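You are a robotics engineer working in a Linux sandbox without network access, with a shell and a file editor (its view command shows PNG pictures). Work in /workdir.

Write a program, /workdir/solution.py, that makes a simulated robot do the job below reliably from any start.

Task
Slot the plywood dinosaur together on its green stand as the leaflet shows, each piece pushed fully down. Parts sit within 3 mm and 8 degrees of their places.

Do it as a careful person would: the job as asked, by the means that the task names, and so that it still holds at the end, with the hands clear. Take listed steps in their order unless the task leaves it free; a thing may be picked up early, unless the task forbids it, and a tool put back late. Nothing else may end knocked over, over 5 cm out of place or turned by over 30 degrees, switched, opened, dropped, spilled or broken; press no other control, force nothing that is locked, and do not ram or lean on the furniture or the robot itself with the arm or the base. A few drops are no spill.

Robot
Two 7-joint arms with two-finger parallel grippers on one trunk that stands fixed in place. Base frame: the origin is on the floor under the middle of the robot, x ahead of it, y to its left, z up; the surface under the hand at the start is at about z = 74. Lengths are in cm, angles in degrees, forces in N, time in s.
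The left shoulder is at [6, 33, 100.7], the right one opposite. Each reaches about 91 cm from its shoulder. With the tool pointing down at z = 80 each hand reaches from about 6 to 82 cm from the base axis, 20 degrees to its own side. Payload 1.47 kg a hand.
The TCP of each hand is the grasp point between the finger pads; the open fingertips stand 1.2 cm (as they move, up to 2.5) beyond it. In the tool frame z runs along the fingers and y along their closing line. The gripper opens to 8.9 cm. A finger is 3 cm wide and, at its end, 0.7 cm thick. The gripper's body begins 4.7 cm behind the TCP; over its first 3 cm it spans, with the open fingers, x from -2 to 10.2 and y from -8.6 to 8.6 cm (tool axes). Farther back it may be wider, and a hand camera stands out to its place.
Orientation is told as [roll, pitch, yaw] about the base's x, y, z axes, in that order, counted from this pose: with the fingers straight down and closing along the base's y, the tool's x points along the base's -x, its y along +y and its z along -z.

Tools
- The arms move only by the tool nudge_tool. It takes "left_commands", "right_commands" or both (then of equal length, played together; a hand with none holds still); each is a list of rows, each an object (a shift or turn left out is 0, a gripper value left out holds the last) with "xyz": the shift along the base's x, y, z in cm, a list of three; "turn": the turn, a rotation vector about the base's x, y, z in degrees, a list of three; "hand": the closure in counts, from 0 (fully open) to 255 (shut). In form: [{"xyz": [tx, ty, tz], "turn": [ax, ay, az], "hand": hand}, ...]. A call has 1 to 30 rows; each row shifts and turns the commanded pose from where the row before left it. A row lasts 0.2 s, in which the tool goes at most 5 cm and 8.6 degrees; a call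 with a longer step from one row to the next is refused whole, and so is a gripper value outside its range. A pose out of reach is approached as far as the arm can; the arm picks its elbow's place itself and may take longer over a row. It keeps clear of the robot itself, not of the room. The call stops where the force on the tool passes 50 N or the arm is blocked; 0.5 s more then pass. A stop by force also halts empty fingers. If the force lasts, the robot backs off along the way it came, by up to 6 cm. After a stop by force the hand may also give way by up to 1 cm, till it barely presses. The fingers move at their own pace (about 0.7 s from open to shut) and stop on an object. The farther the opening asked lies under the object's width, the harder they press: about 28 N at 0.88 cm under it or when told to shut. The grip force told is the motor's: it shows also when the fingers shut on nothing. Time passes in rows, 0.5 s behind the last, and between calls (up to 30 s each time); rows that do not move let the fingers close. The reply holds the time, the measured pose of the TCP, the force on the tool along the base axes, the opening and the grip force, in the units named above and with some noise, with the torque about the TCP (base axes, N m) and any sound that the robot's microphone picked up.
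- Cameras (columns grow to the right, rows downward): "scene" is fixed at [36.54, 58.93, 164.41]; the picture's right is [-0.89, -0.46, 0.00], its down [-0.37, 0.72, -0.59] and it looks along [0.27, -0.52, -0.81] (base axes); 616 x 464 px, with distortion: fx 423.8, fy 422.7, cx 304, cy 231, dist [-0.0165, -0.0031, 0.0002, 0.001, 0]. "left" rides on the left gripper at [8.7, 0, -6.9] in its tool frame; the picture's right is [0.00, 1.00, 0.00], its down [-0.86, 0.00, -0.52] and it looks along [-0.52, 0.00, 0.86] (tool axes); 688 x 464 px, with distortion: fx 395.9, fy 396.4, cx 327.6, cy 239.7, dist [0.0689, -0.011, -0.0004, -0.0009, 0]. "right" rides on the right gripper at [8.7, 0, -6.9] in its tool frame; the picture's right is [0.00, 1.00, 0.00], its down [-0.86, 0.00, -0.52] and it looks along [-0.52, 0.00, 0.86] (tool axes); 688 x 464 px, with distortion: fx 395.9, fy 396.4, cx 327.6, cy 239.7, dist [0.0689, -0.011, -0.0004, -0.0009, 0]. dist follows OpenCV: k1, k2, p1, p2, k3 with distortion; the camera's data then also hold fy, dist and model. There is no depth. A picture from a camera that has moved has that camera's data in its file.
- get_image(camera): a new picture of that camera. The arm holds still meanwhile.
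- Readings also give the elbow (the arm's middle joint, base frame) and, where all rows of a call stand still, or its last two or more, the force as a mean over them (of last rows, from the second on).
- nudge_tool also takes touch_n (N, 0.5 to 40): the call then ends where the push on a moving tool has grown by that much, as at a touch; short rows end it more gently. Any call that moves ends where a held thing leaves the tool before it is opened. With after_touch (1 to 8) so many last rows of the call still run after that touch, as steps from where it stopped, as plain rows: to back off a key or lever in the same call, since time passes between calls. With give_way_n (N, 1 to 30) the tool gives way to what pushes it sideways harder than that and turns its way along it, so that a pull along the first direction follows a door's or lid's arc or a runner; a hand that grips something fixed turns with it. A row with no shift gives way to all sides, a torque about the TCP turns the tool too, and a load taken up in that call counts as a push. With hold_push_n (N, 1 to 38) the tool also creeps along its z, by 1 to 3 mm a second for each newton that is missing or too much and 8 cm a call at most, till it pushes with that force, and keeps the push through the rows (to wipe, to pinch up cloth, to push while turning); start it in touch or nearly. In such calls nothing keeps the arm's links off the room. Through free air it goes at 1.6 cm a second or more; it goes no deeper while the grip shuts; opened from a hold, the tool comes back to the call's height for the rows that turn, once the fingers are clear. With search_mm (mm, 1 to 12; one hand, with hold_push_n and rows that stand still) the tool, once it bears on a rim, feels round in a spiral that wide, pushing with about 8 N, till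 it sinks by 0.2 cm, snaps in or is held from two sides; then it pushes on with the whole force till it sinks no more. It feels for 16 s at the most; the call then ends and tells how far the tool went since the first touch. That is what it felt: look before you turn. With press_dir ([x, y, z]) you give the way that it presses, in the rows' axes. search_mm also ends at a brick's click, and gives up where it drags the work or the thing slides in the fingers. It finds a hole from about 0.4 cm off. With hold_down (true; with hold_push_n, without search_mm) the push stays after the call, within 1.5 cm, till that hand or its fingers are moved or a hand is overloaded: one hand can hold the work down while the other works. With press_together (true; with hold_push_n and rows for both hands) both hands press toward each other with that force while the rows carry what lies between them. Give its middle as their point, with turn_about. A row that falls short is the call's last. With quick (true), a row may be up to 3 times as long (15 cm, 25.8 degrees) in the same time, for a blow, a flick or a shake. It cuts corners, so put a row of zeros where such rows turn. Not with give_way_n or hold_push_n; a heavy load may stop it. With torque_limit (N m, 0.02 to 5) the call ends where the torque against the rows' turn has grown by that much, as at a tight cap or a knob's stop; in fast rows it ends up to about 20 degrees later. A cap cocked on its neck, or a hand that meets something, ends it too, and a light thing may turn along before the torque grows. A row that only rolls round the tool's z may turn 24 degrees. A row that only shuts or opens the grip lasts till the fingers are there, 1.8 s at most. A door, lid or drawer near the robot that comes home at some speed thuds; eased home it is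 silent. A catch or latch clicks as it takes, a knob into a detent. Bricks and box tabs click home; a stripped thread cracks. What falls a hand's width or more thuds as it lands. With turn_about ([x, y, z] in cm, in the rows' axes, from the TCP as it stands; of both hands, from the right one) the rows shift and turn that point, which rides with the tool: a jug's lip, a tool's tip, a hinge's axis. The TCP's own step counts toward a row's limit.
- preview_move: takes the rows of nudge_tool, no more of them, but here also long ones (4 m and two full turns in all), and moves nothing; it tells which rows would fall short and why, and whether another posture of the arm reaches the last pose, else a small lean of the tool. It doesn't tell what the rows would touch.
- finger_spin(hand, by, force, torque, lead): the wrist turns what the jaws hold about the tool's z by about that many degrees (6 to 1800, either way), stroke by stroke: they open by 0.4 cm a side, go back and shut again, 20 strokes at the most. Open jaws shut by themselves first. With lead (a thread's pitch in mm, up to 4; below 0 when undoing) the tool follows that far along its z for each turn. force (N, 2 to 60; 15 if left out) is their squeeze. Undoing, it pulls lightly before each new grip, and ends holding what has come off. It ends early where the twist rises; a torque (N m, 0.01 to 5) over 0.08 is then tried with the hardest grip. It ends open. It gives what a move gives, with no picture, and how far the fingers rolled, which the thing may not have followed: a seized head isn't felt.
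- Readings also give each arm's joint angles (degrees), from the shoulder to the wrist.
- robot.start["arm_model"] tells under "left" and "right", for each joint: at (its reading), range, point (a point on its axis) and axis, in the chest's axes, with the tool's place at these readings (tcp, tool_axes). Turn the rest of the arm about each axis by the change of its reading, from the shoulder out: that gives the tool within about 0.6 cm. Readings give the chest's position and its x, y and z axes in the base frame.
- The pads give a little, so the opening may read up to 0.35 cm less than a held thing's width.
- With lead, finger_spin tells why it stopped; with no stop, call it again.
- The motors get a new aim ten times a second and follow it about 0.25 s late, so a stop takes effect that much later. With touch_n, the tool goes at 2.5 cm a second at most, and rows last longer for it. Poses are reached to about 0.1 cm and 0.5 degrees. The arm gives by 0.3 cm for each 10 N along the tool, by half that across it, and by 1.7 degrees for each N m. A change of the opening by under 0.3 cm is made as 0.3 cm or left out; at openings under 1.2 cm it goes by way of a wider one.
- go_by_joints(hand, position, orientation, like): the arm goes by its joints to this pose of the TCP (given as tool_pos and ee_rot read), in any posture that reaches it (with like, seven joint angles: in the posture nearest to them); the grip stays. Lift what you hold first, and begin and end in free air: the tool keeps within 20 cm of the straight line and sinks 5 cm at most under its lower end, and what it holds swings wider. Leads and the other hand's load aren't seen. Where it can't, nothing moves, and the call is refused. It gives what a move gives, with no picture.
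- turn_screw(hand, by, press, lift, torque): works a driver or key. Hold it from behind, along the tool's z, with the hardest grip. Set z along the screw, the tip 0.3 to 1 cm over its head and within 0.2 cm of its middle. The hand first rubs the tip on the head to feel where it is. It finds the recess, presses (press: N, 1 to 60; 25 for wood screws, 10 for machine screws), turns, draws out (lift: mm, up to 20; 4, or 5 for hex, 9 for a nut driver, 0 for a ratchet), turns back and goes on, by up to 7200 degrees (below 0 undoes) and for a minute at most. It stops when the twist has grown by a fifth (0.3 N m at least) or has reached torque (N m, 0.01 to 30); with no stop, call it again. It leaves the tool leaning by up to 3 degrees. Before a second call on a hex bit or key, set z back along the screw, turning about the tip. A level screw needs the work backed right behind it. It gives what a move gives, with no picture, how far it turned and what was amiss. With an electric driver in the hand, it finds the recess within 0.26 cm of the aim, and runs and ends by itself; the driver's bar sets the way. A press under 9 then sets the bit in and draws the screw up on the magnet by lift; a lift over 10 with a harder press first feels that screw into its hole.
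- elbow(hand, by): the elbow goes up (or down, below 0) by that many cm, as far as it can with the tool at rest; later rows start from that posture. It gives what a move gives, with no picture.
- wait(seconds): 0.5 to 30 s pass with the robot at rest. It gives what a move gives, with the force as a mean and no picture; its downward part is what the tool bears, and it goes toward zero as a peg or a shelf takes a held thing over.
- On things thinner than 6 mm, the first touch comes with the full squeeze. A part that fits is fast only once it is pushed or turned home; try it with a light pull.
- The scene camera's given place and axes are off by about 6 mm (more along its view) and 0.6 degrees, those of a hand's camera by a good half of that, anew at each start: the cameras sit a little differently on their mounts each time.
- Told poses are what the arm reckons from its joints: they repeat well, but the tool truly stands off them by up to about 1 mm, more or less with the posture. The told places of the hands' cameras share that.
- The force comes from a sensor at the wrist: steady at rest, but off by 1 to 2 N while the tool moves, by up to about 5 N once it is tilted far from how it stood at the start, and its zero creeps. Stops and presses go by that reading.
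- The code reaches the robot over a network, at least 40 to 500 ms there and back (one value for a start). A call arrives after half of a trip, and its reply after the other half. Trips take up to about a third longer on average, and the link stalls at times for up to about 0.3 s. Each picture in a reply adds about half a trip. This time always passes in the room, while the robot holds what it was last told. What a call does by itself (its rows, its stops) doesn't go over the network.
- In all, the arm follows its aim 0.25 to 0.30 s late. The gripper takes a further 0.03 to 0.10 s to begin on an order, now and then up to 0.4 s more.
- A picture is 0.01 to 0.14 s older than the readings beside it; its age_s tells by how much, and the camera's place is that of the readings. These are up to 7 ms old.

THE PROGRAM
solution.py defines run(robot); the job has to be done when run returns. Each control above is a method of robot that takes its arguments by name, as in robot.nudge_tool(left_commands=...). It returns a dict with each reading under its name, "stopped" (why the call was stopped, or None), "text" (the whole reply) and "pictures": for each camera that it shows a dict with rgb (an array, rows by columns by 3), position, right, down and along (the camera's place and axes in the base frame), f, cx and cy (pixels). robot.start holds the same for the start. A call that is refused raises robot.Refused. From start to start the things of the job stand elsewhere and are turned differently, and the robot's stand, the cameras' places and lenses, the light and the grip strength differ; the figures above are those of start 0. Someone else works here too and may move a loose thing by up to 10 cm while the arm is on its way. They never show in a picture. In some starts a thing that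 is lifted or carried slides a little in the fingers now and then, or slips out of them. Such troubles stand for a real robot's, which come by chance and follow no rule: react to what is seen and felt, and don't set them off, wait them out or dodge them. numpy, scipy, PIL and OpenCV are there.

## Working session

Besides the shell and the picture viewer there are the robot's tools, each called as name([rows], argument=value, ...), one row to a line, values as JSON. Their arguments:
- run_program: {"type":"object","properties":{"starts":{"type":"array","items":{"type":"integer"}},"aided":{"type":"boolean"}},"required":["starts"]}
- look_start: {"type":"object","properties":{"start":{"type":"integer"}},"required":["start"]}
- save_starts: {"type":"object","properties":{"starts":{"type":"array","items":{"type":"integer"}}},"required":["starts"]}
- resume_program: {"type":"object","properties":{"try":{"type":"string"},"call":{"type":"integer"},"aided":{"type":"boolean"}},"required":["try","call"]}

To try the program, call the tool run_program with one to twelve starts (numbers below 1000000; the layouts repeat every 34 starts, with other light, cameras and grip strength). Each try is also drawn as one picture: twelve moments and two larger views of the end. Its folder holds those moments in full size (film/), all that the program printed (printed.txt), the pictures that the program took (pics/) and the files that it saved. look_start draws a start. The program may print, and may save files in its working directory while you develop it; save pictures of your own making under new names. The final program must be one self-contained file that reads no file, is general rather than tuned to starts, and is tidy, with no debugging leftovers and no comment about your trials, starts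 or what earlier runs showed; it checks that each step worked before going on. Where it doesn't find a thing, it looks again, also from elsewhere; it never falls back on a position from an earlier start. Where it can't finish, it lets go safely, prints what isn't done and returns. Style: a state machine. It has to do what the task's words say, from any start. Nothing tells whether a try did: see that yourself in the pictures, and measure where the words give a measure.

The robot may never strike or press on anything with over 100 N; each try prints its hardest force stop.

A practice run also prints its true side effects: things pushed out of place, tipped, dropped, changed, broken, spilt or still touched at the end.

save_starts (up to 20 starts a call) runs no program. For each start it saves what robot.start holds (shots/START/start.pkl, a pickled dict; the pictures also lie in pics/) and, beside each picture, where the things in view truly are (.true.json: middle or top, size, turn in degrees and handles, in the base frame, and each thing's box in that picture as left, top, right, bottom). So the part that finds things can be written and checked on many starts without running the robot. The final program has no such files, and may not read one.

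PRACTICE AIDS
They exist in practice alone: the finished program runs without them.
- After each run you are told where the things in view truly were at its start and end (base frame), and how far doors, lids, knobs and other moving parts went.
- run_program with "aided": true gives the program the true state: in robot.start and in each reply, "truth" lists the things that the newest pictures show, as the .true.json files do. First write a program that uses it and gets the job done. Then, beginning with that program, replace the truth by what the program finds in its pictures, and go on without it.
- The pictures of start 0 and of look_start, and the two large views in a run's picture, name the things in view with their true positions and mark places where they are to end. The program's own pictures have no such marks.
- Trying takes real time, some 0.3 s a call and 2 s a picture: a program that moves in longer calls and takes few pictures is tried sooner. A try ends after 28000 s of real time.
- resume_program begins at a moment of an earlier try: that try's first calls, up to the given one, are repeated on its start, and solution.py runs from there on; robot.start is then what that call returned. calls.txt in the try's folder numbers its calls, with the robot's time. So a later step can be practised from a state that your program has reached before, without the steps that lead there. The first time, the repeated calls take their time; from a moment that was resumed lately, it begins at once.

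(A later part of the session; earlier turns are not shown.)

```bash
cd /workdir && cat src/50_scene.py src/55_search.py; cat dev/t_mem.py; cat dev/t_head.py
```

```text
# ---------------------------------------------------------------- what is where

MAP_CELL = 0.5
MAP_X, MAP_Y = np.arange(15, 120, MAP_CELL), np.arange(-70, 105, MAP_CELL)

# How far a piece may be off its nominal pose: along and about its own x, y and z.
IN_GROOVE = (0.4, 0.02, 0.05, 1.0, 0.3, 0.05)
LEANING = (0.2, 0.02, 0.05, 3.0, 0.3, 0.05)
IN_HAND = (0.3, 0.3, 0.03, 0.3, 0.3, 3.0)
IN_PLACE = (0.03, 0.05, 0.03, 0.3, 0.2, 0.2)
IN_SLOT = (0.03, 0.5, 0.03, 0.3, 0.2, 0.2)
AT_REST = (0.15, 0.15, 0.15, 0.7, 0.7, 0.7)
LOOSE = (0.5, 0.5, 0.5, 8, 8, 8)
# How far a piece may be from its seat and still count as in it.
HOME = 0.25
# Bounds on the share of a thing's outline that the pictures bear out.
FOUND, AGREES, MISSING = 0.55, 0.45, 0.3
# Half way between what plain paint and the stand's lettering measure.
FAINT_PRINT = 0.045


def map_cells(points):
    return tuple(np.clip(np.rint((points[..., axis] - marks[0]) / MAP_CELL), 0, len(marks) - 1).astype(int)
                 for axis, marks in ((1, MAP_Y), (0, MAP_X)))


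class TableMap:
    """The views' colours, laid onto a level plane."""

    def __init__(self, views, z, bodies=()):
        points = grid(MAP_X, MAP_Y, z)
        self.views = [(view, view.project(points)) for view in views]
        self.seen = []
        for view, pixels in self.views:
            seen = view.shows(pixels)
            seen[seen] = view.unhidden(points[seen], bodies, 0.3)
            steepness = (view.T[2, 3] - z) / np.linalg.norm(view.T[:3, 3] - points, axis=-1)
            self.seen.append(seen * steepness ** 6)

    def mean(self, measure):
        """For each cell, the mean over the views of measure(view, pixels); zero where no view shows it."""
        total = sum(seen * measure(view, pixels) for (view, pixels), seen in zip(self.views, self.seen))
        return np.float32(total / (sum(self.seen) + 0.01))

    def matches(self, colours, distance, radius, yaws, count):
        """Where an outline (given by its distance function) is best filled by the colours and not overrun.
        Pale colours count less, as shadows take on the tint of the room."""
        def strength(view, pixels):
            rgb = view.sample(view.rgb, pixels) + 1
            saturation = 1 - rgb.min(-1) / rgb.max(-1)
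            return np.max([view.match(colour, pixels) for colour in colours], 0) * np.clip((saturation - 0.28) / 0.27, 0, 1)

        has, lacks = self.mean(strength), self.mean(lambda *where: 1 - strength(*where))
        steps = np.arange(-round(radius / MAP_CELL), round(radius / MAP_CELL) + 1) * MAP_CELL
        around = grid(steps, steps, 0)
        scores = []
        for yaw in yaws:
            outside = distance(apply(turn("z", -yaw), around))
            inner, ring = outside < -0.1, (outside > 0.4) & (outside < 2.5)
            scores.append(sum(cv2.filter2D(image, -1, np.float32(area / area.sum()), borderType=cv2.BORDER_CONSTANT)
                              for image, area in ((has, inner), (lacks, ring))) - 1)
        best, which = np.max(scores, 0), np.argmax(scores, 0)
        for _ in range(count):
            row, column = np.unravel_index(best.argmax(), best.shape)
            yield MAP_X[column], MAP_Y[row], yaws[which[row, column]]
            cv2.circle(best, (int(column), int(row)), round(2.5 / MAP_CELL), -1, -1)
            best -= 0.1 * (np.hypot(MAP_X - MAP_X[column], (MAP_Y - MAP_Y[row])[:, None]) < 10)


class Scene:
    """The bases and the pieces, kept up to date from pictures."""

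    def __init__(self):
        self.bases, self.pieces = make_bases(), make_pieces()
        self.stand = self.bases[0]
        self.table, self.leaflet = Base("table", None, np.eye(4)), make_leaflet()
        self.backdrop = {}
        self.backbone = next(piece for piece in self.pieces if piece.name == "backbone")

    def bodies(self, without=()):
        known = [base for base in (*self.bases, self.leaflet) if base.found]
        known += [piece for piece in self.pieces if piece.holder]
        return [body for body in known if body not in without]

    def group(self, base):
        return [base] + [piece for piece in self.pieces if piece.holder is base]

    def loose(self):
        return self.group(self.table)[1:]

    def unmounted(self):
        return [piece for piece in self.pieces if piece.holder is not self.stand]

    def note_found(self, piece, T):
        """Books a piece that was found at T as mounted, as standing in a groove or as lying loose."""
        for way in piece.turns:
            off, askew = gap(T @ way, self.as_mounted(piece).T)
            if off < HOME and askew < 4:
                return piece.attach(self.stand, piece.goal, IN_PLACE)
        for base, seat in self.parking_places(piece):
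            aside = apply(inverse(base.link.T @ seat), T[:3, 3])[0]
            for way in piece.turns:
                off, askew = gap(T @ way, base.link.T @ seat @ shift(aside))
                if off < HOME and askew < 4 and abs(aside) < 3.5:
                    return piece.attach(base, seat @ shift(aside), IN_GROOVE)
        return piece.attach(self.table, T, AT_REST)

    def stroke(self, piece, holder):
        """How far the piece goes down from the mouth of its slot or groove."""
        return piece.stroke if holder is self.stand else holder.size[2] - GROOVE_FLOOR

    def as_mounted(self, piece):
        return Body(piece.shape, self.stand.link, Link(piece.goal))

    def note_backdrop(self, views):
        """Notes where on the table's plane the room has a piece's colour: floor, wall, leaflet, the table itself."""
        table = TableMap(views, TABLE_Z, self.bodies())
        for colour in {piece.shape.colour for piece in self.pieces}:
            lacks = table.mean(lambda view, pixels: 1 - view.match(colour, pixels))
            self.backdrop[colour] = cv2.erode(lacks, np.ones((3, 3))) < 0.5

    def shots(self, views, bodies):
        return [(view, bodies, self.bodies(without=bodies)) for view in views]

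    def agreement(self, views, *bodies):
        return agreement(self.shots(views, bodies))

    def refit(self, views, base, held=None):
        """Fits a base, its pieces and a held piece anew, as the first view's hand reckons places.
        Tells how well the base and its pieces agree with the views."""
        base.put(*base.place, doubt=0.5)
        bodies = self.group(base) + [held] * bool(held)
        cameras = [view.chain[0] for view in views[1:]]
        fit(self.shots(views, bodies), cameras + [body.link for body in (base, held) if body], (10, 6, 3))
        fit(self.shots(views, bodies), cameras + [body.link for body in bodies], (3, 2))
        shots = self.shots(views, self.group(base))
        return min(agreement(shots), *(agreement_along(shots, base.link.T[:3, axis]) for axis in (0, 1)))

    def refit_piece(self, views, piece):
        """Fits one piece anew, as the first view's hand reckons places. Tells how well it agrees with the views."""
        fit(self.shots(views, [piece]), [piece.link, *(view.chain[0] for view in views[1:])], (10, 6, 3, 2))
        return self.agreement(views, piece)

    def measure(self, views, piece, T, sigma):
        """The pose near T at which the views show the piece. Nothing is booked."""
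        body = Body(piece.shape, Link(T, sigma))
        fit([(view, [body], self.bodies(without=[piece])) for view in views], list(body.chain), (8, 5, 3, 2))
        return body.T

    def stands_proud(self, views, piece):
        """Whether a mounted piece is not fully down."""
        home = self.as_mounted(piece).T
        return self.measure(views, piece, home, IN_SLOT)[2, 3] - home[2, 3] > HOME

    def lean(self, views, piece):
        """The shift from where the top of a piece would be, if it stood upright in its groove, to where it is."""
        T, top = upright(piece.T), (0, piece.shape.high[1] - 1, 0)
        aside = apply(inverse(T) @ self.measure(views, piece, piece.T, LEANING), top)[2]
        return T[:3, 2] * aside * (abs(aside) > PLY / 2)

    def forget_missing(self, views, pieces):
        """Books the pieces that the views don't show in their places as lost, and returns them."""
        missing = [piece for piece in pieces if piece.holder and self.agreement(views, piece) < MISSING
                   or piece.holder is self.stand and self.stands_proud(views, piece)]
        for piece in missing:
            piece.lose()
        return missing

    def find_in_hand(self, views, piece):
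        """Fits a held piece, which may have slid or turned between the pads. Tells how far a point of it has moved."""
        arm, before = piece.holder, piece.T
        sigma = IN_HAND if arm.holds_faces() else LOOSE
        for _ in range(3):
            piece.attach(arm, piece.link.T, sigma)
            score = self.refit_piece(views, piece)
        if min(self.agreement([view], piece) for view in views) < 0.7:
            other_score, T = Search(self, views, piece).in_hand(sigma)
            if other_score > max(score, AGREES) + 0.1:
                piece.attach(arm, inverse(arm.T) @ T, sigma)
        piece.attach(arm, clamped(piece.link.T) if arm.holds_faces() else piece.link.T, sigma)
        return np.linalg.norm(apply(piece.T - before, piece.shape.points), axis=1).max()

    def find_base(self, views, base):
        """Searches the whole table for a base, with the pieces that it is known to hold."""
        length, width, height = base.size
        colours = set(COLOURS) - {"white", "stand", "green"} if base.name == "block" else [base.shape.colour]
        twins = [other for other in self.bases if other is not base and other.found and other.name == base.name]
        before, tried = base.place, []
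        for x, y, yaw in TableMap(views, TABLE_Z + height).matches(
                colours, lambda p: (np.abs(p[..., :2]) - (length / 2, width / 2)).max(-1),
                math.hypot(length, width) / 2 + 3, np.arange(0, 180, 3), 12):
            if any(math.dist((x, y), twin.place[:2]) < width - 2 for twin in twins):
                continue
            nearest = [min(views, key=lambda view: np.abs(view.project((x, y, TABLE_Z)) / view.size - 0.5).max())]
            for end in (0, 180):
                base.put(x, y, yaw + end, doubt=1)
                fit(self.shots(nearest, self.group(base)), [base.link], (10, 6, 3, 2))
                tried.append((self.agreement(nearest, *self.group(base)), base.place))
        score, place = max(tried + [(AGREES, before)])
        base.put(*place, doubt=0.5)
        base.found = base.found or score > AGREES
        return score > AGREES

    def pin_down(self, views, base):
        """Fits a base from several places around the supposed one, as a shadow or a groove can pass for its edge."""
        supposed, (_, _, yaw), options = base.link.T, base.place, []
        for offset in ((0, 0), (0, 1.3), (0, -1.3), (1.3, 0), (-1.3, 0), (3.5, 0), (-3.5, 0)):
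            base.put(*apply(supposed, (*offset, 0))[:2], yaw, doubt=1)
            fit(self.shots(views, self.group(base)), [base.link], (8, 4, 2))
            options.append((self.agreement(views, *self.group(base)), base.place))
        base.put(*max(options)[1], doubt=0.5)

    def find_leaflet(self, views):
        """Finds the leaflet by the step from bright to dark all round its front, in the view that looks farthest ahead."""
        leaflet = self.leaflet
        if leaflet.found and self.agreement(views, leaflet) > MISSING:
            return
        view = max(views, key=lambda view: apply(view.T, (0, 0, 50))[0])
        corners = apply(CROSSWISE, [(*leaflet.shape.loops[0][i], z * leaflet.shape.high[2])
                                    for i, z in ((1, -1), (0, -1), (0, 1), (1, 1))])
        rim = np.vstack([np.linspace(a, b, 12) for a, b in zip(corners, corners[1:])])
        inward = 0.04 * (corners.mean(0) - rim)
        places = grid(MAP_X[::2], MAP_Y[::2], TABLE_Z).reshape(-1, 1, 3)
        paleness = np.log(view.rgb.min(2) + 5)
        options = []
        for yaw in range(40, 141, 2):
            inner, outer = (view.project(places + apply(turn("z", yaw), rim + side * inward)) for side in (1, -1))
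            steps = np.clip(view.sample(paleness, inner) - view.sample(paleness, outer), -0.25, 0.25)
            scores = (steps * view.shows(outer)).sum(1)
            options.append((scores.max(), (*places[scores.argmax(), 0, :2], yaw)))
        leaflet.put(*max(options)[1], doubt=1)
        fit(self.shots([view], [leaflet]), [leaflet.link], (4, 2))
        leaflet.found = self.agreement([view], leaflet) > MISSING

    def print_at(self, views, end):
        """How much white print the stand shows at its head (-1) or tail (1) end: fine strokes count, a sheen doesn't."""
        points = apply(self.stand.T, grid(end * np.arange(8.5, 15, 0.1), np.arange(-1.5, 1.5, 0.1), self.stand.size[2]))
        amounts = [FAINT_PRINT]
        for view in views:
            pixels = view.project(points)
            if view.shows(pixels).all() and view.unhidden(points.reshape(-1, 3), self.bodies([self.stand]), 0.3).all():
                rgb = view.sample(view.rgb, pixels) + 1
                amounts.append(cv2.morphologyEx(rgb.min(-1) / rgb.max(-1), cv2.MORPH_TOPHAT, np.ones((13, 13))).mean())
        return np.median(amounts)

    def orient_stand(self, views):
        """Tells the ends of the bare stand apart by the word HEAD; later on, its pieces do that."""
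        if self.group(self.stand) == [self.stand] and self.print_at(views, 1) > self.print_at(views, -1):
            x, y, yaw = self.stand.place
            self.stand.put(x, y, yaw + 180, doubt=0.5)

    def find_stored(self, views, piece):
        """Finds in which groove the piece stands."""
        options = []
        for base, seat in self.parking_places(piece):
            piece.attach(base, seat, IN_GROOVE)
            fit(self.shots(views, [piece]), [piece.link], (5, 2))
            options.append((self.agreement(views, piece), base, piece.link.T))
        score, base, T = best_of(options)
        piece.attach(base, T, IN_GROOVE)
        if score < AGREES:
            piece.lose()

    def parking_places(self, piece):
        """The free seats that the grooves offer to the piece."""
        for base in self.bases:
            if base.name == "batten" or piece is not self.backbone:
                offsets = range(-14, 15, 7) if base.name == "batten" and piece is not self.backbone else [0]
                for groove, offset, way in itertools.product(base.grooves, offsets, piece.faces):
                    if all(abs((inverse(groove) @ other.link.T)[2, 3]) > 1
                           for other in self.group(base)[1:] if other is not piece):
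                        yield base, groove @ way @ shift(offset - piece.shape.middle[0])


# ---------------------------------------------------------------- finding a piece in any pose

class Traces:
    """What one view says about a missing piece, ray by ray: for it where its colour shows and nothing
    known accounts for that, against it where another colour shows."""

    FOCAL, FAR = 160, 150

    def __init__(self, view, colour, bodies, backdrop):
        self.half = (view.size / view.focal * self.FOCAL / 2).astype(int)
        self.from_base = inverse(view.T)
        eye = view.T[:3, 3]
        ends = apply(view.T, grid(*(np.arange(-n, n + 1) / self.FOCAL for n in self.half), 1) * self.FAR)
        pixels = view.project(ends)
        to_table = (eye[2] - TABLE_Z) / np.maximum(eye[2] - ends[..., 2], 1e-3)
        bodies = [*bodies, *view.blinds]
        cuts = np.array([body.shape.cuts(apply(inverse(body.T), ends.reshape(-1, 3)), apply(inverse(body.T), eye), 0.1)
                         .reshape(to_table.shape) for body in bodies] + [to_table])
        self.depth = np.float32(cuts.min(0) * self.FAR + 1) * view.shows(pixels)
        self.depth[[0, -1]] = self.depth[:, [0, -1]] = 0

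        match, rgb = view.match(colour, pixels), view.sample(view.rgb, pixels) + 1
        brightness = rgb.sum(-1)
        tint = rgb / brightness[..., None]
        brighter = brightness * cv2.blur(match, (61, 61)) / (cv2.blur(match * brightness, (61, 61)) + 1)
        foremost = cuts.argmin(0)
        known = backdrop[map_cells(eye + (ends - eye) * to_table[..., None])] & (foremost == len(bodies))
        known = known * np.clip((1.5 - brighter) / 0.25, 0, 1)
        for i, body in enumerate(bodies):
            covered = foremost == i
            likeness = 1
            if body.shape.colour:
                own = tint[covered & (view.match(body.shape.colour, pixels) > 0.5)]
                likeness = len(own) and np.clip(2 - np.linalg.norm(tint - np.median(own, 0), axis=-1) / 0.035, 0, 1)
            known = np.maximum(known, likeness * cv2.dilate(np.uint8(covered), np.ones((3, 3))))
        mismatch = 1 - np.maximum(match, 0.8 * view.match(colour, pixels, IN_SHADE))
        self.evidence = cv2.medianBlur(np.float32(match * (1 - known)), 3) - 0.7 * mismatch
        self.view, self.match, self.shade = view, match * (brightness > np.median(brightness) / 2), np.log(brightness)
        self.blur(0.5)

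    def blur(self, rays):
        self.blurred = cv2.GaussianBlur(self.evidence, (0, 0), rays)

    def _rays(self, poses, points):
        """The ray of each point in each pose, and its weight: none if hidden, most on a near face that looks this way."""
        local = np.float32(self.from_base @ poses)
        x, y, z = (local[:, axis, :3] @ np.float32(points.T) + local[:, axis, 3:] for axis in range(3))
        z = np.maximum(z, 1)
        column, row = (np.clip(u * self.FOCAL / z + n + 0.5, 0, 2 * n).astype(int) for u, n in zip((x, y), self.half))
        sight = np.stack([x.mean(1), y.mean(1), z.mean(1)], 1)
        far = np.linalg.norm(sight, axis=1)
        size = (0.25 + 0.75 * np.abs(np.sum(sight * local[:, :3, 2], 1)) / far) * (36 / np.maximum(far, 30)) ** 2
        return (row, column), size[:, None] * (z < self.depth[row, column])

    def votes(self, poses, points):
        """For each pose, the mean evidence at the piece's points."""
        rays, weights = self._rays(poses, points)
        return (self.blurred[rays] * weights).mean(1)

    def steps(self, poses, within, without):
        """For each pose, how much of the outline has a step in brightness across it."""
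        (inner, weights), (outer, outer_weights) = self._rays(poses, within), self._rays(poses, without)
        steps = np.minimum(np.abs(self.shade[inner] - self.shade[outer]) / 0.12, 1)
        return (steps * self.match[inner] * np.minimum(weights, outer_weights)).mean(1)


class Search:
    """Tries a swarm of poses against the views, and lets the best of them improve by small random changes."""

    def __init__(self, scene, views, piece):
        self.scene, self.piece, shape = scene, piece, piece.shape
        self.others = scene.bodies(without=[piece])
        self.traces = [Traces(view, shape.colour, self.others, scene.backdrop[shape.colour]) for view in views]
        self.points = shape.inner_points(math.sqrt(shape.area / 70), 0.1)
        rim, outward = (array[::round(shape.radius / 2)] for array in shape.rim())
        self.within, self.without = rim - 0.35 * outward, rim + 0.5 * outward
        self.random = np.random.default_rng(0)

    def scores(self, poses):
        heights = poses[:, 2, :3] @ self.points.T + poses[:, 2, 3:]
        return (sum(traces.votes(poses, self.points) + 0.5 * traces.steps(poses, self.within, self.without)
                    for traces in self.traces) - np.maximum(TABLE_Z - heights, 0).mean(1))

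    def spots(self, near):
        """Groups of places at which several views show the piece's colour, the most promising first."""
        places = np.vstack([grid(MAP_X[::2], MAP_Y[::2], TABLE_Z + z).reshape(-1, 3) for z in np.arange(0.4, 22, 1.2)])
        support = sum(traces.votes(poses_at(places), np.zeros((1, 3))) for traces in self.traces)
        support /= 1 + (np.linalg.norm((places - near)[:, :2], axis=1) / 20) ** 2
        for _ in range(6):
            around = np.linalg.norm(places - places[support.argmax()], axis=1) < self.piece.shape.radius + 3
            yield places[around][np.argsort(-support[around])[:round(4 * self.piece.shape.area)]]
            support[around] = -1

    def seeds(self, places, count):
        """Random poses that each cover one of the places."""
        attitudes = Rotation.from_quat(self.random.normal(size=(count, 4)))
        return poses_at(self.random.choice(places, count) - attitudes.apply(self.random.choice(self.points, count)),
                        attitudes)

    def on_edge(self, places, count):
        """Random poses in which the piece stands on the table on one of its long sides, at one of the places."""
        hull = cv2.convexHull(np.float32(self.piece.shape.loops[0]))[:, 0]
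        stances = [UPRIGHT @ turn("z", -bearing(b - a)) @ shift(*-a)
                   for a, b in zip(hull, np.roll(hull, -1, 0)) if math.dist(a, b) > 2]
        stances = [pose(apply(T, point) * (-1, 0, 0)) @ T for T in stances for point in self.points]
        feet = (self.random.choice(places, count) + self.random.normal(0, 0.5, (count, 3))) * (1, 1, 0) + (0, 0, TABLE_Z)
        headings = Rotation.from_rotvec(self.random.random((count, 1)) * (0, 0, math.tau))
        return poses_at(feet, headings) @ self.random.choice(stances, count)

    def varied(self, poses, sigma, reach, tries):
        """For each pose, some that lie within about `reach` of it, in the proportions of sigma."""
        shape = self.piece.shape
        levers = np.linalg.norm(self.points.std(0) * (1 - np.eye(3)), axis=1)
        steps = self.random.normal(size=(len(poses), tries, 6)) * np.linspace(0, reach, tries)[:, None]
        shifts, turns = np.split(steps.reshape(-1, 6) * sigma, 2, axis=1)
        turns = Rotation.from_rotvec(turns / max(sigma[3:]) / levers)
        changes = poses_at(shifts / max(sigma[:3]) + shape.middle - turns.apply(shape.middle), turns)
        return poses[:, None] @ changes.reshape(-1, tries, 4, 4)

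    def best_distinct(self, poses, count):
        poses = poses[np.argsort(-self.scores(poses))[:5 * count]]
        marks = np.array([[apply(T @ way, self.points[::6]) for way in self.piece.turns] for T in poses])
        kept = []
        for i in range(len(poses)):
            if np.linalg.norm(marks[kept] - marks[i, 0], axis=-1).mean(-1).min(initial=9) > 0.8:
                kept.append(i)
        return poses[kept[:count]]

    def fitted(self, T, sigma):
        """How well the edges agree with the pictures once the pose is fitted to them, and that pose."""
        body = Body(self.piece.shape, Link(T, sigma))
        shots = [(traces.view, [body], self.others) for traces in self.traces]
        fit(shots, list(body.chain), (8, 5, 3, 2))
        inside = np.any([other.shape.holds(apply(inverse(other.T) @ body.T, self.points)) for other in self.others], 0)
        return agreement(shots) * (1 - inside.mean()) * min(1, self.scores(body.T[None])[0] / 0.3), body.T

    def outcomes(self, poses, sigma):
        for count, blur, reach in ((300, 3, 1.5), (100, 2, 1.0), (40, 1.2, 0.5), (20, 0.7, 0.25)):
            for traces in self.traces:
                traces.blur(blur)
            poses = self.best_distinct(poses, count)
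            for _ in range(8):
                trials = self.varied(poses, sigma, reach, 24)
                poses = trials[np.arange(len(poses)), self.scores(np.vstack(trials)).reshape(len(poses), -1).argmax(1)]
        return [self.fitted(T, sigma) for T in self.best_distinct(poses, 8)]

    def on_table(self, near):
        """The best outcome for a piece that stands in a groove or slot, or lies anywhere."""
        piece, every = self.piece, self.traces
        standing = np.array([base.link.T @ seat @ shift(aside) for base, seat in self.scene.parking_places(piece)
                             for aside in np.arange(-5, 5, 0.25)] + [self.scene.as_mounted(piece).T])
        options = [self.fitted(T, IN_GROOVE) for T in self.best_distinct(standing, round(piece.shape.radius))]
        for places in self.spots(near):
            if best_of(options)[0] > 0.85:
                break
            self.traces = sorted(every, key=lambda traces: traces.view.distance(places[0]))[:8]
            options += self.outcomes(self.seeds(places, 30000), LOOSE)
            options += [self.fitted(T, LOOSE) for T in self.best_distinct(self.on_edge(places, 30000), 12)]
        return best_of(options)

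    def in_hand(self, sigma):
        """The best outcome for a held piece that has slid, or has turned about the line between the pads."""
        pinch = self.piece.holder.T @ shift(z=TIP - 0.5)
        turned = np.array([pinch @ turn("y", angle) @ inverse(pinch) @ self.piece.T for angle in range(-70, 71, 2)])
        return best_of(self.outcomes(np.vstack(self.varied(turned, sigma, 2, 200)), sigma))
import sys,time,resource,tracemalloc; sys.path.insert(0,'/workdir/dev')
from t_head import *
t0=time.time()
def note(w):
    global t0
    c,p=tracemalloc.get_traced_memory(); tracemalloc.reset_peak()
    print(f'{w:12s} {time.time()-t0:5.1f}s now {c>>20} peak {p>>20} maxrss {resource.getrusage(0).ru_maxrss>>10}',flush=True); t0=time.time()
note('import'); tracemalloc.start()
d='runs/041_start475'
me={s:Link(np.eye(4),(.25,)*6) for s in('left','right')}
def load(a,b):
    V=views_of(d,a,b)
    for v in V: v.chain=(v.chain[0],me[v.name.split('_')[1][:-4]])
    return V
V=load(0,21); S=Scene(); note('views')
for b in S.bases: S.find_base(V[:6],b)
note('find_base')
cams=list(me.values())+[v.chain[0] for v in V]
fit(S.shots(V,S.bases),cams+[b.link for b in S.bases],(8,5,3)); note('fit')
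S.find_leaflet(V[:6]); note('leaflet')
for p in sorted(S.pieces,key=lambda p:-p.shape.radius): S.find_stored(V[6:],p)
note('stored')
fit(S.shots(V,S.bodies()),cams+[b.link for b in S.bodies()],(3,2)); S.orient_stand(V); note('fit'); S.note_backdrop(V); note('backdrop')
P=S.pieces[0]; P.lose(); del V; V=load(-21,9999)
fit(S.shots(V,S.bodies()),[v.chain[0] for v in V]+[b.link for b in S.bodies()],(3,2)); print([p.name for p in S.forget_missing(V,S.pieces)]); note('again')
se=Search(S,V,P); note('traces'); r=se.on_table(P.last_seen); note('search'); print(r[0],apply(r[1],P.shape.middle))
import glob,json,sys,pickle
exec(''.join(open(f).read() for f in sorted(glob.glob('/workdir/src/*.py'))))
def pic(f):
    p=json.load(open(f[:-4]+'.json')); p['rgb']=cv2.imread(f)[:,:,::-1]; return p
import types
st=pickle.load(open('/workdir/shots/0/start.pkl','rb'))
MOUNT=Arm(types.SimpleNamespace(start=st),'left').mount
def views_of(d,a=0,b=6):
    fs=sorted(glob.glob(d+'/pics/*.png'),key=lambda p:int(p.split('/')[-1].split('_')[0]))[3:][a:b]
    white={s:colour_cast(pic(f'{d}/pics/000_{s}.png')['rgb']) for s in('left','right')}
    V=[]
    for f in fs:
        p=pic(f); T=camera_pose(p)
        v=View(p,(Link(T,(.06,)*6),Link(np.eye(4))),white[f.split('_')[-1][:-4]],finger_bodies(T@inverse(MOUNT),8.9)); v.name=f.split('/')[-1]; V.append(v)
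    return V
if __name__=='__main__':
    V=views_of('runs/037_start458'); S=Scene(); S.stand.put(57.2,30.8,-85,1)
    patch=grid(np.arange(8.5,15,.1),np.arange(-1.5,1.5,.1),2.6)
    for v in V:
        o=[]
        for end in(180,0):
            pts=apply(S.stand.T@turn('z',end),patch).reshape(-1,3); px=v.project(pts); seen=v.shows(px)&v.unhidden(pts,[],.3)
            o.append((round(seen.mean(),2),round(1-float(v.match('stand',px[None,seen]).mean()),2) if seen.any() else None))
        print(v.name,'head',*o[0],'tail',*o[1])
    ims=[cv2.resize(np.uint8(np.clip(v.rgb[:,:,::-1],0,255)),(459,309)) for v in V]
    cv2.imwrite('view/s458.png',np.vstack([np.hstack(ims[:3]),np.hstack(ims[3:])]))
```

```bash
cd /workdir && export OMP_NUM_THREADS=1 OPENBLAS_NUM_THREADS=1; python3 dev/t_mem.py; cat runs/041_start474/printed.txt | head -40; cat dev/hook.py; cat dev/sum.py; cat dev/t_474.py; cat /tmp/b470.py
```

```text
import         0.0s now 0 peak 0 maxrss 102
views          0.6s now 90 peak 97 maxrss 192
find_base      6.5s now 109 peak 171 maxrss 270
fit            2.4s now 118 peak 132 maxrss 270
leaflet        4.9s now 118 peak 239 maxrss 369
stored        20.8s now 174 peak 182 maxrss 369
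fit            8.4s now 184 peak 196 maxrss 369
backdrop       1.4s now 195 peak 239 maxrss 369
[]
again          9.6s now 152 peak 195 maxrss 369
traces         4.7s now 207 peak 229 maxrss 369
search        88.5s now 194 peak 323 maxrss 468
0.7932131495227995 [68.71796247 41.77724129 82.51324848]
Setback: the stand is no longer where it was.
Setback: the green rib did not go in.
Setback: the block is no longer where it was.
Setback: the block is no longer where it was.
Setback: the fingers missed the purple rib.
Setback: the piece slipped out of the left hand.
All pieces are mounted.

# ======== dev hook
import pickle, time, traceback
np.set_printoptions(precision=2,suppress=True,linewidth=200)
_log=open('log.txt','w')
import re
def LOG(*a): _log.write(re.sub(r'np.float64|array','',' '.join(map(str,a)))+chr(10)); _log.flush()
def chg(l):
    c=l.change*l.sigma; return np.r_[c[:3],np.degrees(c[3:])]
def six(T): return np.r_[T[:3,3],np.degrees(rot_vector(T[:3,:3]))]
class Spy:
    def __init__(s,r): s.r=r; s.start=r.start; s.Refused=r.Refused; s.n=0; s.t=0; s.truth={}; s.last=None
    def __getattr__(s,name):
        def f(**k):
            try: rep=getattr(s.r,name)(**k)
            except s.Refused as e: LOG('      # refused',name,str(e)[:200],np.round(k.get('position',0))); raise
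            s.n+=1; s.t=rep.get('time_s',s.t); s.last=rep
            extra=[l for l in rep['text'].split('\n') if l and not l.startswith(('left_','right_','time_s','chest','every row','hardest press')) and 'joints allow' not in l and 'changed by as much' not in l]
            if extra and name!='get_image': LOG('      #',s.n,name,' | '.join(extra)[:400])
            for t in rep.get('truth') or []:
                key=(t['name'],tuple(t['size']),t['centre'][1]>20 if 'block' in t['name'] else 0); o=s.truth.get(key)
                if o and any(w in t['name'] for w in('stand','block','batten')) and (math.dist(o['centre'],t['centre'])>.25 or abs(o['yaw']-t['yaw'])>1.5): LOG('   !!! MOVED',s.n,t['name'],o['centre'],o['yaw'],'->',t['centre'],t['yaw'])
                elif o and t.get('tilt',0)>8 and math.dist(o['centre'],t['centre'])>.25: LOG('   !!! TILTED',s.n,t)
                s.truth[key]=t
            return rep
        return f
def draw(shot,scale=1,gam=.7):
    v=shot[0]; im=np.clip(255*(v.rgb[:,:,::-1]/255)**gam,0,255).astype(np.uint8); im=cv2.resize(im,None,fx=scale,fy=scale,interpolation=cv2.INTER_CUBIC)
    for e in edges_in([shot],2):
        er,w=e.errors(1.)
        for q,k,o in zip(e.pixels,w,e.outline):
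            cv2.circle(im,tuple(np.round(((q+.5)*scale-.5)*16).astype(int).tolist()),12,((0,255,0) if o else (255,255,0)) if k>.4 else ((0,0,255) if o else (255,0,255)),-1,cv2.LINE_AA,4)
    return im
def after(cls,name):
    def deco(g):
        old=getattr(cls,name)
        def new(*a,**k):
            r=old(*a,**k); g(r,*a,**k); return r
        new.__name__=name; setattr(cls,name,new)
    return deco
@after(Arm,'look')
def _(v,arm): v.name=f'{SPY.n:03d}_{arm.side}'
@after(Scene,'refit')
def _(r,sc,views,base,held=None,**k):
    LOG('    refit',[v.name for v in views],base.name,round(r,2),chg(base.link),*[('cam',chg(v.chain[0])) for v in views[1:]])
    if held: LOG('      held',[round(sc.agreement([v],held),2) for v in views],chg(held.link))
    for v in views: cv2.imwrite(f'ov_{v.name}.jpg',draw(sc.shots([v],sc.group(base)+[held]*bool(held))[0],1.25),[cv2.IMWRITE_JPEG_QUALITY,80])
@after(Scene,'refit_piece')
def _(r,sc,views,p):
    LOG('    refit_piece',[v.name for v in views],[round(sc.agreement([v],p),2) for v in views],chg(p.link))
    for v in views: cv2.imwrite(f'ov_{v.name}.jpg',draw(sc.shots([v],[p])[0],1.25),[cv2.IMWRITE_JPEG_QUALITY,80])
@after(Scene,'find_base')
def _(r,sc,views,base): LOG('    find_base',base.name,r,np.array(base.place))
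@after(Scene,'find_leaflet')
def _(r,sc,views):
    LOG('    find_leaflet',sc.leaflet.found or 'NOTE no leaflet',np.array(sc.leaflet.place),round(sc.agreement(views,sc.leaflet),2))
    cv2.imwrite(f'ov_leaflet.jpg',draw(sc.shots([views[4]],[sc.leaflet])[0],1.25))
@after(Scene,'find_stored')
def _(r,sc,views,p): LOG('    find_stored',p.name,p.holder and (p.holder.name,p.T[:3,3],round(sc.agreement(views,p),2)))
@after(Scene,'forget_missing')
def _(r,sc,views,ps): LOG('    seen',np.array([sc.agreement(views,p) for p in ps if p.holder or p in r]),*(['NOTE missing']+[p.name for p in r] if r else []))
def truth_of(p):
    w,h=(p.shape.high-p.shape.low)[:2]
    return min((t for t in SPY.truth.values() if min(t['size'])<1),key=lambda t:abs(max(t['size'][:2])-w)+abs(t['size'][2]-h),default=dict(centre=[0,0,0],tilt=0))
@after(Scene,'note_found')
def _(r,sc,p,T): t=truth_of(p); LOG('    NOTE found',p.name,p.holder.name,p.middle.round(0),'tilt',t['tilt'],'err',round(math.dist(p.middle,t['centre']),1))
@after(Search,'on_table')
def _(r,se,near): LOG('    search',round(r[0],2),apply(r[1],se.piece.shape.middle),truth_of(se.piece)['centre'])
@after(Search,'in_hand')
def _(r,se,sg): LOG('    NOTE in_hand search',round(r[0],2),'vs',[round(se.scene.agreement([t.view],se.piece),2) for t in se.traces]); save(JOB,f'{SPY.n:04d}_inhand',[t.view.raw for t in se.traces])
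@after(Scene,'find_in_hand')
def _(r,sc,views,p):
    e=math.dist(p.middle,truth_of(p)['centre']) if SPY.truth else 0
    if r>.6 or e>.4: LOG('    NOTE slid',p.name,round(r,1),'err',round(e,1))
@after(Job,'take_stock')
def _(r,j): LOG('    mounts',[six(a.mount_error.T) for a in j.arms],[np.array(b.place) for b in j.scene.bases])
def gtxt(g): return f'w{g.width:.1f} at {apply(g.T,(0,0,2))[:2].round(1)} dir {g.T[:3,2].round(1)}'
def showplan(r,j):
    p=j.plan
    if r in(j.pick,j.carry): LOG('  PLAN',p.piece.name,p.arm.side,p.holder.name,'cost',round(p.cost,1),gtxt(p.grip))
after(Job,'choose')(showplan); after(Job,'choose_seat')(showplan)
@after(Arm,'grasp')
def _(r,a,w): LOG('    grasp',a.side,round(w,2),a.opening,SPY.last[a.side+'_wrist_force'],'lean',round(math.degrees(math.acos(min(1,-a.T[2,2])))))
@after(Job,'take')
def _(r,j,a,p,T,g):
    if STATE!='pick': LOG('    NOTE took',a.side[0],gtxt(g),'lean',round(math.degrees(math.acos(min(1,-a.T[2,2])))))
PICS=[]
@after(Arm,'look')
def _(v,a): v.raw=(a.side,SPY.last['pictures'][a.side],a.T,a.opening); PICS.append(v.raw); del PICS[:-4]
def save(j,tag,pics=()):
    S=j.scene; Hs=S.bases+[S.table,*j.arms]
    pics=[(s,dict(p,rgb=cv2.imencode('.png',np.asarray(p['rgb']))[1]),T,o) for s,p,T,o in pics]
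    pickle.dump(dict(pics=pics,white={a.side:a.white for a in j.arms},me={a.side:a.mount_error.T for a in j.arms},bases=[b.place for b in S.bases],backdrop=S.backdrop if pics else {},
        leaflet=S.leaflet.found and S.leaflet.place,pieces={p.name:(Hs.index(p.holder),p.link.T) for p in S.pieces if p.holder},lost={p.name:p.last_seen for p in S.pieces if not p.holder},truth=list(SPY.truth.values()),piece=None,
        arms=[(a.T,a.opening,a.holding) for a in j.arms],tried=j.tried),open(f'state_{tag}.pkl','wb'))
STATE=''
def _run(self):
    global STATE
    state=self.get_ready
    while state:
        t0=time.process_time(); STATE=state.__name__; LOG(f'[{SPY.n} {SPY.t:.0f}s]',STATE)
        if STATE=='drag': LOG('    NOTE drag')
        if STATE in('gather','hand_over'): save(self,f'{SPY.n:04d}_{STATE}')
        try: state=state()
        except (Trouble,SPY.Refused) as e:
            LOG('  TROUBLE',e); LOG('      arms',[(six(a.T),a.joints,a.opening) for a in self.arms])
            if STATE=='search': save(self,f'{SPY.n:04d}_lost',[v.raw for v in self.views]+PICS)
            state=self.recover(e)
        if time.process_time()-t0>15: LOG('    cpu',round(time.process_time()-t0,1))
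Job.run=_run
def run(robot):
    global SPY,JOB
    SPY=Spy(robot); JOB=Job(SPY)
    try: JOB.run()
    except Exception: LOG(traceback.format_exc()[-1500:]); print('CRASH')
_ins=Job.insert
def insert(j):
    global SHORT
    SHORT=[]; p=j.plan
    try: return _ins(j)
    finally: LOG('    INSERT',p.piece.name,six(inverse(p.holder.link.T@p.seat)@p.piece.T),'shorts',np.array(SHORT),'NOTE'*bool(len(SHORT)>2 or SHORT and abs(SHORT[-1])>.25))
Job.insert=insert
def at_seat(a,tag):
    p=JOB.plan; Sx=p.holder.link.T@p.seat
    LOG('      push',tag,six(inverse(Sx)@p.piece.T),'F',Sx[:3,:3].T@SPY.last[a.side+'_wrist_force'],'M',Sx[:3,:3].T@SPY.last[a.side+'_wrist_torque'])
@after(Arm,'rise')
def _(r,a,by,**k):
    if STATE=='insert' and by<0: SHORT.append(a.T[2,3]-JOB.aim()[2,3]); at_seat(a,k.get('touch_n'))
    elif STATE=='insert': at_seat(a,'back')
@after(Arm,'settle')
def _(r,a,*k):
    if STATE=='insert': at_seat(a,'entry')
import sys,re,glob
for d in sorted(glob.glob(f'runs/{sys.argv[1]}*')):
    L=open(d+'/log.txt').read().split('\n'); print('==',d); cur=prev=''; seen=[]
    for l in L:
        nums=[float(x) for x in re.findall(r'-?\d+\.\d*',l)]
        if 'PLAN' in l: cur=' '.join(l.split()[1:5])
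        if l.startswith('['): st=re.sub(r' \d+s\]','',l[1:])
        bad=any(k in l for k in('TROUBLE','MOVED','Error','Traceback','NOTE','print Not','print All'))
        if '#' in l: bad=not any(k in l for k in('touch','thud','preview_move'))
        if ' held' in l and len(nums)>=8: bad|=min(nums[:2])<.5
        if 'refit' in l: bad|=nums[0]<.55
        if 'INSERT' in l and bad: l='INSERT '+cur+l[l.index('shorts')+6:-5]
        if 'seen [' in l: bad|=min(nums)<.5
        if 'PLAN' in l and 'stand' not in l: bad=True; l='park '+cur
        if 'find_stored' in l: bad|='None' in l or nums[-1]<.5
        if 'slipped' in l and 'DROP' in prev: bad=False
        if 'TILTED' not in l and '#' not in l: prev=l
        if any(k in l for k in('in_hand search','refused','refit_piece','left the tool','DROP')) or l.startswith('park') or ('slid' in l and nums[-1]<.3) or ('took' in l and 'hand_over' in st): bad=False
        key=re.sub(r'[-\d. ]+','',l)+cur
        if bad and seen.count(key)>=2: bad=False
        if bad: seen.append(key); print(' ',st,'|',re.sub(r'\s+',' ',l).replace('NOTE ','')[:200].strip())
    print('   end',st,cur)
import sys; sys.path.insert(0,'/workdir/dev')
from t_head import *
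np.set_printoptions(precision=2,suppress=True)
six=lambda T:np.r_[T[:3,3],np.degrees(rot_vector(T[:3,:3]))]
d='runs/041_start474'
fs=sorted(glob.glob(d+'/pics/*.png'),key=lambda p:int(p.split('/')[-1].split('_')[0]))[3:]; N=[int(f.split('/')[-1].split('_')[0]) for f in fs]
me={'left':Link(pose([-0.42,0.33,0.14],rot_matrix(np.radians([-0.26,0.38,0.19])))),'right':Link(pose([0.07,0.01,0.1],rot_matrix(np.radians([-0.4,0.07,-0.2]))))}
def get(n):
    v=views_of(d,N.index(n),N.index(n)+1)[0]; v.chain=(v.chain[0],me[v.name.split('_')[1][:-4]]); v.tool=v.chain[0].T@inverse(MOUNT); return v
S=Scene()
for b,pl in zip(S.bases,((70.86,19.68,-104.18),(47.75,17.01,-99.68),(70.35,52.3,-111),(73,-13.5,-76))): b.put(*pl,.5); b.found=True
for p in S.pieces[:6]: p.attach(S.stand,p.goal,IN_PLACE)
G=S.pieces[6]
if __name__=='__main__':
  ims=[]
  for a in(286,306,377,386,397):
    L,R=get(a),get(a+1); L.blinds=R.blinds=finger_bodies(L.tool,.5)+R.blinds; G.holder=None
    ag=S.refit([L,R],S.stand); home=S.as_mounted(G).T
    print(a,'agree',round(ag,2),np.array(S.stand.place),'tool in goal frame',apply(inverse(home),L.tool[:3,3]),'tool y',inverse(home)[:3,:3]@L.tool[:3,1])
    row=[]
    for v in(L,R):
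        c=v.project(apply(home,(0,9.5,0))).astype(int); im=cv2.imread(f'{d}/pics/{v.name}'); im=cv2.getRectSubPix(im,(104,200),tuple(map(float,c)))
        row.append(cv2.resize(np.uint8(255*(im/255)**.7),None,fx=3,fy=3,interpolation=cv2.INTER_CUBIC))
    ims.append(np.vstack(row))
  cv2.imwrite('view/g474.png',np.hstack(ims))
import sys; sys.path.insert(0,'/workdir/dev')
from t_head import *
d='runs/041_start470'
print({s:colour_cast(pic(f'{d}/pics/000_{s}.png')['rgb']).round(2) for s in('left','right')})
for a in(0,6,12):
    V=views_of(d,a,a+6); S=Scene()
    print([ (S.find_base(V,b),np.round(b.place).tolist()) for b in S.bases[2:]])
    B=S.bases[3]; l,w,h=B.size
    c=list(TableMap(V,76.2).matches(set(COLOURS)-{"white","stand","green"},lambda p:(np.abs(p[...,:2])-(l/2,w/2)).max(-1),math.hypot(l,w)/2+3,np.arange(0,180,3),12))
    print('  near',[(i,np.round(x).tolist()) for i,x in enumerate(c) if math.dist(x[:2],(54,57.8))<6])
    B.put(54,57.8,-119,1); fit([(V[5],[B],[])],[B.link],(10,6,3,2)); print('  from truth',np.round(B.place,1),round(agreement([(V[5],[B],[])]),2))
    v=V[5]; hsv=cv2.cvtColor(v.rgb,cv2.COLOR_RGB2HSV)
    print('  hsv block',v.sample(hsv,v.project(apply(B.link.T,[[(3.5,5.5,2.2),(-7,-5.5,2.2),(0,10,0),(0,-10,0)]]))).round(2).tolist())
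```

```bash
cd /workdir && cat src/58_grips.py; sed -n 1,140p src/60_plan.py
```

```text
# ---------------------------------------------------------------- grips

APPROACH_OPENING, RELEASE_OPENING = 1.6, 1.25
HALF_PAD = 1.1

# T is the tool's pose in the piece's frame; the fingers come with the opening and stop at the width.
Grip = namedtuple("Grip", "cost T width opening", defaults=(PLY, APPROACH_OPENING))


def top_grips(piece):
    """Ways to hold a piece by its faces in the middle of its top."""
    asides = {"backbone": (0, -2.8, 2.8), "horns": (-0.8, 0.8)}.get(piece.name, (0, -0.7, 0.7))
    for way, tilt, less, aside in itertools.product((np.eye(4), FLIP), range(-20, 51, 5), (0, 0.3, 0.6, 0.8, 1), asides):
        cost = (abs(tilt - 10) / 15) ** 2 + 3 * less + 1.5 * bool(aside)
        pinch = shift(aside, piece.shape.high[1] - piece.bite + less + 1)
        yield Grip(cost, pinch @ way @ turn("z", tilt) @ UPRIGHT @ shift(z=1 - TIP))


def face_grips(piece):
    """Ways to hold a piece by its faces from any side: best where much is pinched, near its middle."""
    inner = piece.shape.inner_points(0.25, 0)
    for angle in range(0, 360, 15):
        points = apply(turn("z", -angle), inner)
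        for aside, bite in itertools.product(np.arange(points[:, 0].min(), points[:, 0].max(), 0.8), (3.2, 2.0)):
            strip = points[np.abs(points[:, 0] - aside) < HALF_PAD]
            tip = strip[:, 1].max() - bite
            pinched = strip[strip[:, 1] > tip]
            area = piece.shape.area * len(pinched) / len(points)
            if area > 1.5:
                cost = 8 / area + math.dist(pinched.mean(0), points.mean(0)) / 3
                for way in (np.eye(4), FLIP):
                    yield Grip(cost, turn("z", angle) @ shift(aside, tip) @ way @ UPRIGHT @ shift(z=-TIP))


def edge_grips(piece):
    """Ways to pinch a lying piece between two opposite edges, with the fingers' ends or with their corners."""
    points, normals = piece.shape.rim()
    middle = piece.shape.inner_points(0.25, 0).mean(0)
    for point, normal in zip(points, normals):
        widths = np.linalg.norm(points - point, axis=1) + 1e-9
        axes = (points - point) / widths[:, None]
        squareness = np.minimum(-axes @ normal, np.sum(axes * normals, 1)) * (widths > 1) * (widths < FULL_OPENING - 0.8)
        best = squareness.argmax()
        slant, width, axis = math.degrees(math.acos(min(1, squareness[best]))), widths[best], axes[best]
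        if slant > 22:
            continue
        cost = (slant / 7) ** 2 + abs(np.cross(middle - point, axis)[2]) / 3 + max(0, width - 7) + 1 / width
        between = pose(point + axis * width / 2) @ turn("z", bearing(axis) - 90)
        for face, end, side, (tilt, aside) in itertools.product(
                (np.eye(4), FLIP), (0, 180), (1, -1), ((0, 0.2), (0, 1.1), (20, 1.4), (35, 1.5), (50, 1.5))):
            T = (between @ face @ turn("z", end) @ shift(z=PLY / 2) @ turn("y", -side * tilt)
                 @ shift(-side * aside, 0, -tip_length(width)))
            yield Grip(cost + tilt / 40, T, width, min(width + 1.2, FULL_OPENING))


def presses(piece):
    """Ways to bring the shut fingers' corners just over a face of a lying piece: best near its middle."""
    spots = piece.shape.inner_points(math.sqrt(piece.shape.area / 25), 0.6)
    for spot, face, angle, tilt in itertools.product(spots, (np.eye(4), FLIP), range(0, 360, 20), range(-63, 64, 14)):
        T = (pose(spot) @ face @ turn("z", angle) @ shift(z=-PLY / 2 - 0.5) @ turn("y", -tilt)
             @ shift(-math.copysign(1.5, tilt), 0, -TIP))
        yield Grip(math.dist(spot, spots.mean(0)), T, 0, 0)


def is_from_above(grip):
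    """Whether a piece held so can be stood upright."""
    return abs(grip.T[2, 1]) > 0.95 and grip.T[1, 2] < -0.55


def is_centred(grip, piece):
    """Whether a piece held so can be pushed into its slot without turning in the fingers."""
    return is_from_above(grip) and abs(apply(grip.T, (0, 0, TIP - 1))[0]) < max(1.2, piece.shape.radius / 5)


# ---------------------------------------------------------------- planning

HEADROOM, LEEWAY, SAG, STANDOFF, HOVER = 3.0, 2.0, 6.0, 5.0, 3.0
RELAY_COST = 2.5
HAND_CLOUD = np.vstack([apply(body.T, body.shape.points[::4]) for body in hand_bodies(np.eye(4), APPROACH_OPENING)])
WRIST_CLOUD = WRIST.wall_points(LEEWAY)

# The seat is the piece's pose in the holder's frame.
Plan = namedtuple("Plan", "cost piece arm grip holder seat")


def is_clear(these, those, margin):
    """Whether two sets of bodies are more than the margin apart."""
    those = [(body.shape, inverse(body.T)) for body in those]
    for body in these:
        a, T = body.shape, body.T
        for b, to_b in those:
            a_in_b = to_b @ T
            if b.box_distance(apply(a_in_b, a.middle)) < a.radius + margin and (
                    b.is_near(apply(a_in_b, a.points), margin) or a.is_near(apply(inverse(a_in_b), b.points), margin)):
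                return False
    return True


def swept(bodies, distances, direction=(0, 0, 1)):
    return [Body(body.shape, Link(pose(np.multiply(direction, by)) @ body.T)) for by in distances for body in bodies]


class Planner:
    """Finds grips and ways for one piece, or for an empty hand, among all the other things."""

    def __init__(self, scene, arms, piece=None):
        self.scene, self.arms, self.piece = scene, arms, piece
        self.obstacles = scene.bodies(without=[piece, *(other for other in scene.pieces if other.holder in arms)])
        heights = np.full((len(MAP_Y), len(MAP_X)), TABLE_Z + scene.stand.size[2], np.float32)
        self.tallest = heights.max()
        for body in self.obstacles:
            points = apply(body.T, body.shape.wall_points(LEEWAY))
            np.maximum.at(heights, map_cells(points), points[:, 2])
            if body is not scene.leaflet:
                self.tallest = max(self.tallest, points[:, 2].max())
        self.heights = cv2.dilate(heights, np.ones((2 * round(LEEWAY / MAP_CELL) + 1,) * 2))

    # Ways

    def _cloud(self, grip):
        if grip is None:
            return HAND_CLOUD
        return np.vstack([HAND_CLOUD, apply(inverse(grip.T), self.piece.shape.points[::3])])

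    def route(self, arm, start, target, grip=None):
        """Poses from over the start to over the target, clear of what stands below; None if there is no such way.
        A piece is carried low. An empty hand stays over the tallest piece where it reaches that high."""
        cloud, way = self._cloud(grip), arm.way(start, target)
        clouds = (np.vstack([apply(T, cloud), apply(arm.wrist(T).T, WRIST_CLOUD)]) for T in way)
        needs = np.array([(self.heights[map_cells(points)] - points[:, 2]).max() for points in clouds])
        needs = cv2.dilate(needs[None], np.ones((1, 3)))[0]
        needs = np.minimum(np.maximum.accumulate(needs), np.maximum.accumulate(needs[::-1])[::-1])
        poses = []
        for T, need in zip(way, needs):
            wish = need if grip else max(need, self.tallest - apply(T, cloud)[:, 2].min())
            lifts = np.maximum(np.linspace(wish + HEADROOM, need + HEADROOM / 3, 8), 0)
            poses.append(next(filter(arm.reaches, (shift(z=lift) @ T for lift in lifts)), None))
            if poses[-1] is None:
                return None
        return poses

    def lift_for_swing(self, T, grip=None):
        """How much higher the tool has to be to begin or end a move by joints."""
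        return max(0, self.tallest + SAG - apply(T, self._cloud(grip))[:, 2].min())

    def aloft(self, arm, T, grip=None):
        T = shift(z=self.lift_for_swing(T, grip)) @ T
        inward = (arm.shoulder - T[:3, 3]) * (1, 1, 0)
        nearer = (pose(inward * share) @ T for share in np.arange(0, 0.5, 0.01))
        return next((T for T in nearer if arm.stretch(T)[0] < LONGEST_STRETCH - 1), T)

    def clear_spots(self):
        """Points of the table between the bases, those first that are farthest from everything."""
        taken = np.vstack([apply(body.T, body.shape.points[::5]) for body in self.obstacles])
        spots = np.vstack([np.linspace(a.link.T[:3, 3], b.link.T[:3, 3], 20)
                           for a, b in itertools.combinations(self.scene.bases, 2)])
        return spots[np.argsort(-np.linalg.norm((spots[:, None] - taken)[..., :2], axis=-1).min(1))]

    # Standing a piece in a slot or groove

    def is_free(self, arm, T, opening):
        """Whether the hand can come straight down to the pose T, and leave it."""
        return is_clear(swept(arm.bodies(T, opening), (0, 1.5, 3.5)), self.obstacles, 0.2)

    def transfer(self, holds, source, holder, seat):
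        """The best of the holds (arm and grip) to bring the piece to its seat with.
        Source is the pose at which the piece has to be picked up first, if it has to."""
        def ends(plan):
            return [T @ plan.grip.T for T in (source, holder.link.T @ plan.seat) if T is not None]

        plans = [Plan(grip.cost, self.piece, arm, grip, holder, seat @ way) for arm, grip in holds for way in self.piece.turns]
        plans = [plan._replace(cost=plan.cost + sum(map(plan.arm.strain, ends(plan))))
                 for plan in plans if all(map(plan.arm.reaches, ends(plan)))]
        for plan in by_cost(plans):
            *starts, end = ends(plan)
            hover = shift(z=self.scene.stroke(self.piece, holder) + HOVER + 0.5) @ end
            if (self.is_free(plan.arm, end, RELEASE_OPENING) and self.route(plan.arm, ends(plan)[0], hover, plan.grip)
                    and all(self.is_free(plan.arm, T, APPROACH_OPENING) for T in starts)):
                return plan
        return None

    def top_holds(self):
        return list(itertools.product(self.arms, top_grips(self.piece)))

    def direct(self, holds, source=None):
        holds = [(arm, grip) for arm, grip in holds if is_centred(grip, self.piece)]
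        return self.transfer(holds, source, self.scene.stand, self.piece.goal)

    def relay(self, holds, source=None):
        """A way to stand the piece in a free groove, from which it can go onto the dinosaur."""
        holds = [(arm, grip) for arm, grip in holds if is_from_above(grip)]
        options = []
        for base, seat in self.scene.parking_places(self.piece):
            T = base.link.T @ seat
            way_in = swept([Body(self.piece.shape, Link(T))], (2, 6, 10))
            if holds and is_clear(way_in, self.obstacles, 0.5) and not self.is_under_backbone(T, margin=1.2):
                first = self.transfer(holds, source, base, seat)
                second = first and self.direct(self.top_holds(), T)
                if second:
                    options.append(first._replace(cost=first.cost + second.cost + RELAY_COST))
        return next(iter(by_cost(options)), None)

    def easiest(self, holds, source=None):
        """The direct way, unless a relay is much easier on the arms."""
        direct = self.direct(holds, source)
        relay = None if direct and direct.cost < 2 * RELAY_COST else self.relay(holds, source)
        return next(iter(by_cost(filter(None, (direct, relay)))), None)

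    def is_under_backbone(self, T, margin):
        """Whether the piece, standing at T, could not be lifted out past the mounted backbone."""
        fingers = finger_bodies(T @ by_cost(top_grips(self.piece))[0].T, APPROACH_OPENING)
        way_out = swept([Body(self.piece.shape, Link(T))], (0, 4, 8)) + fingers
```

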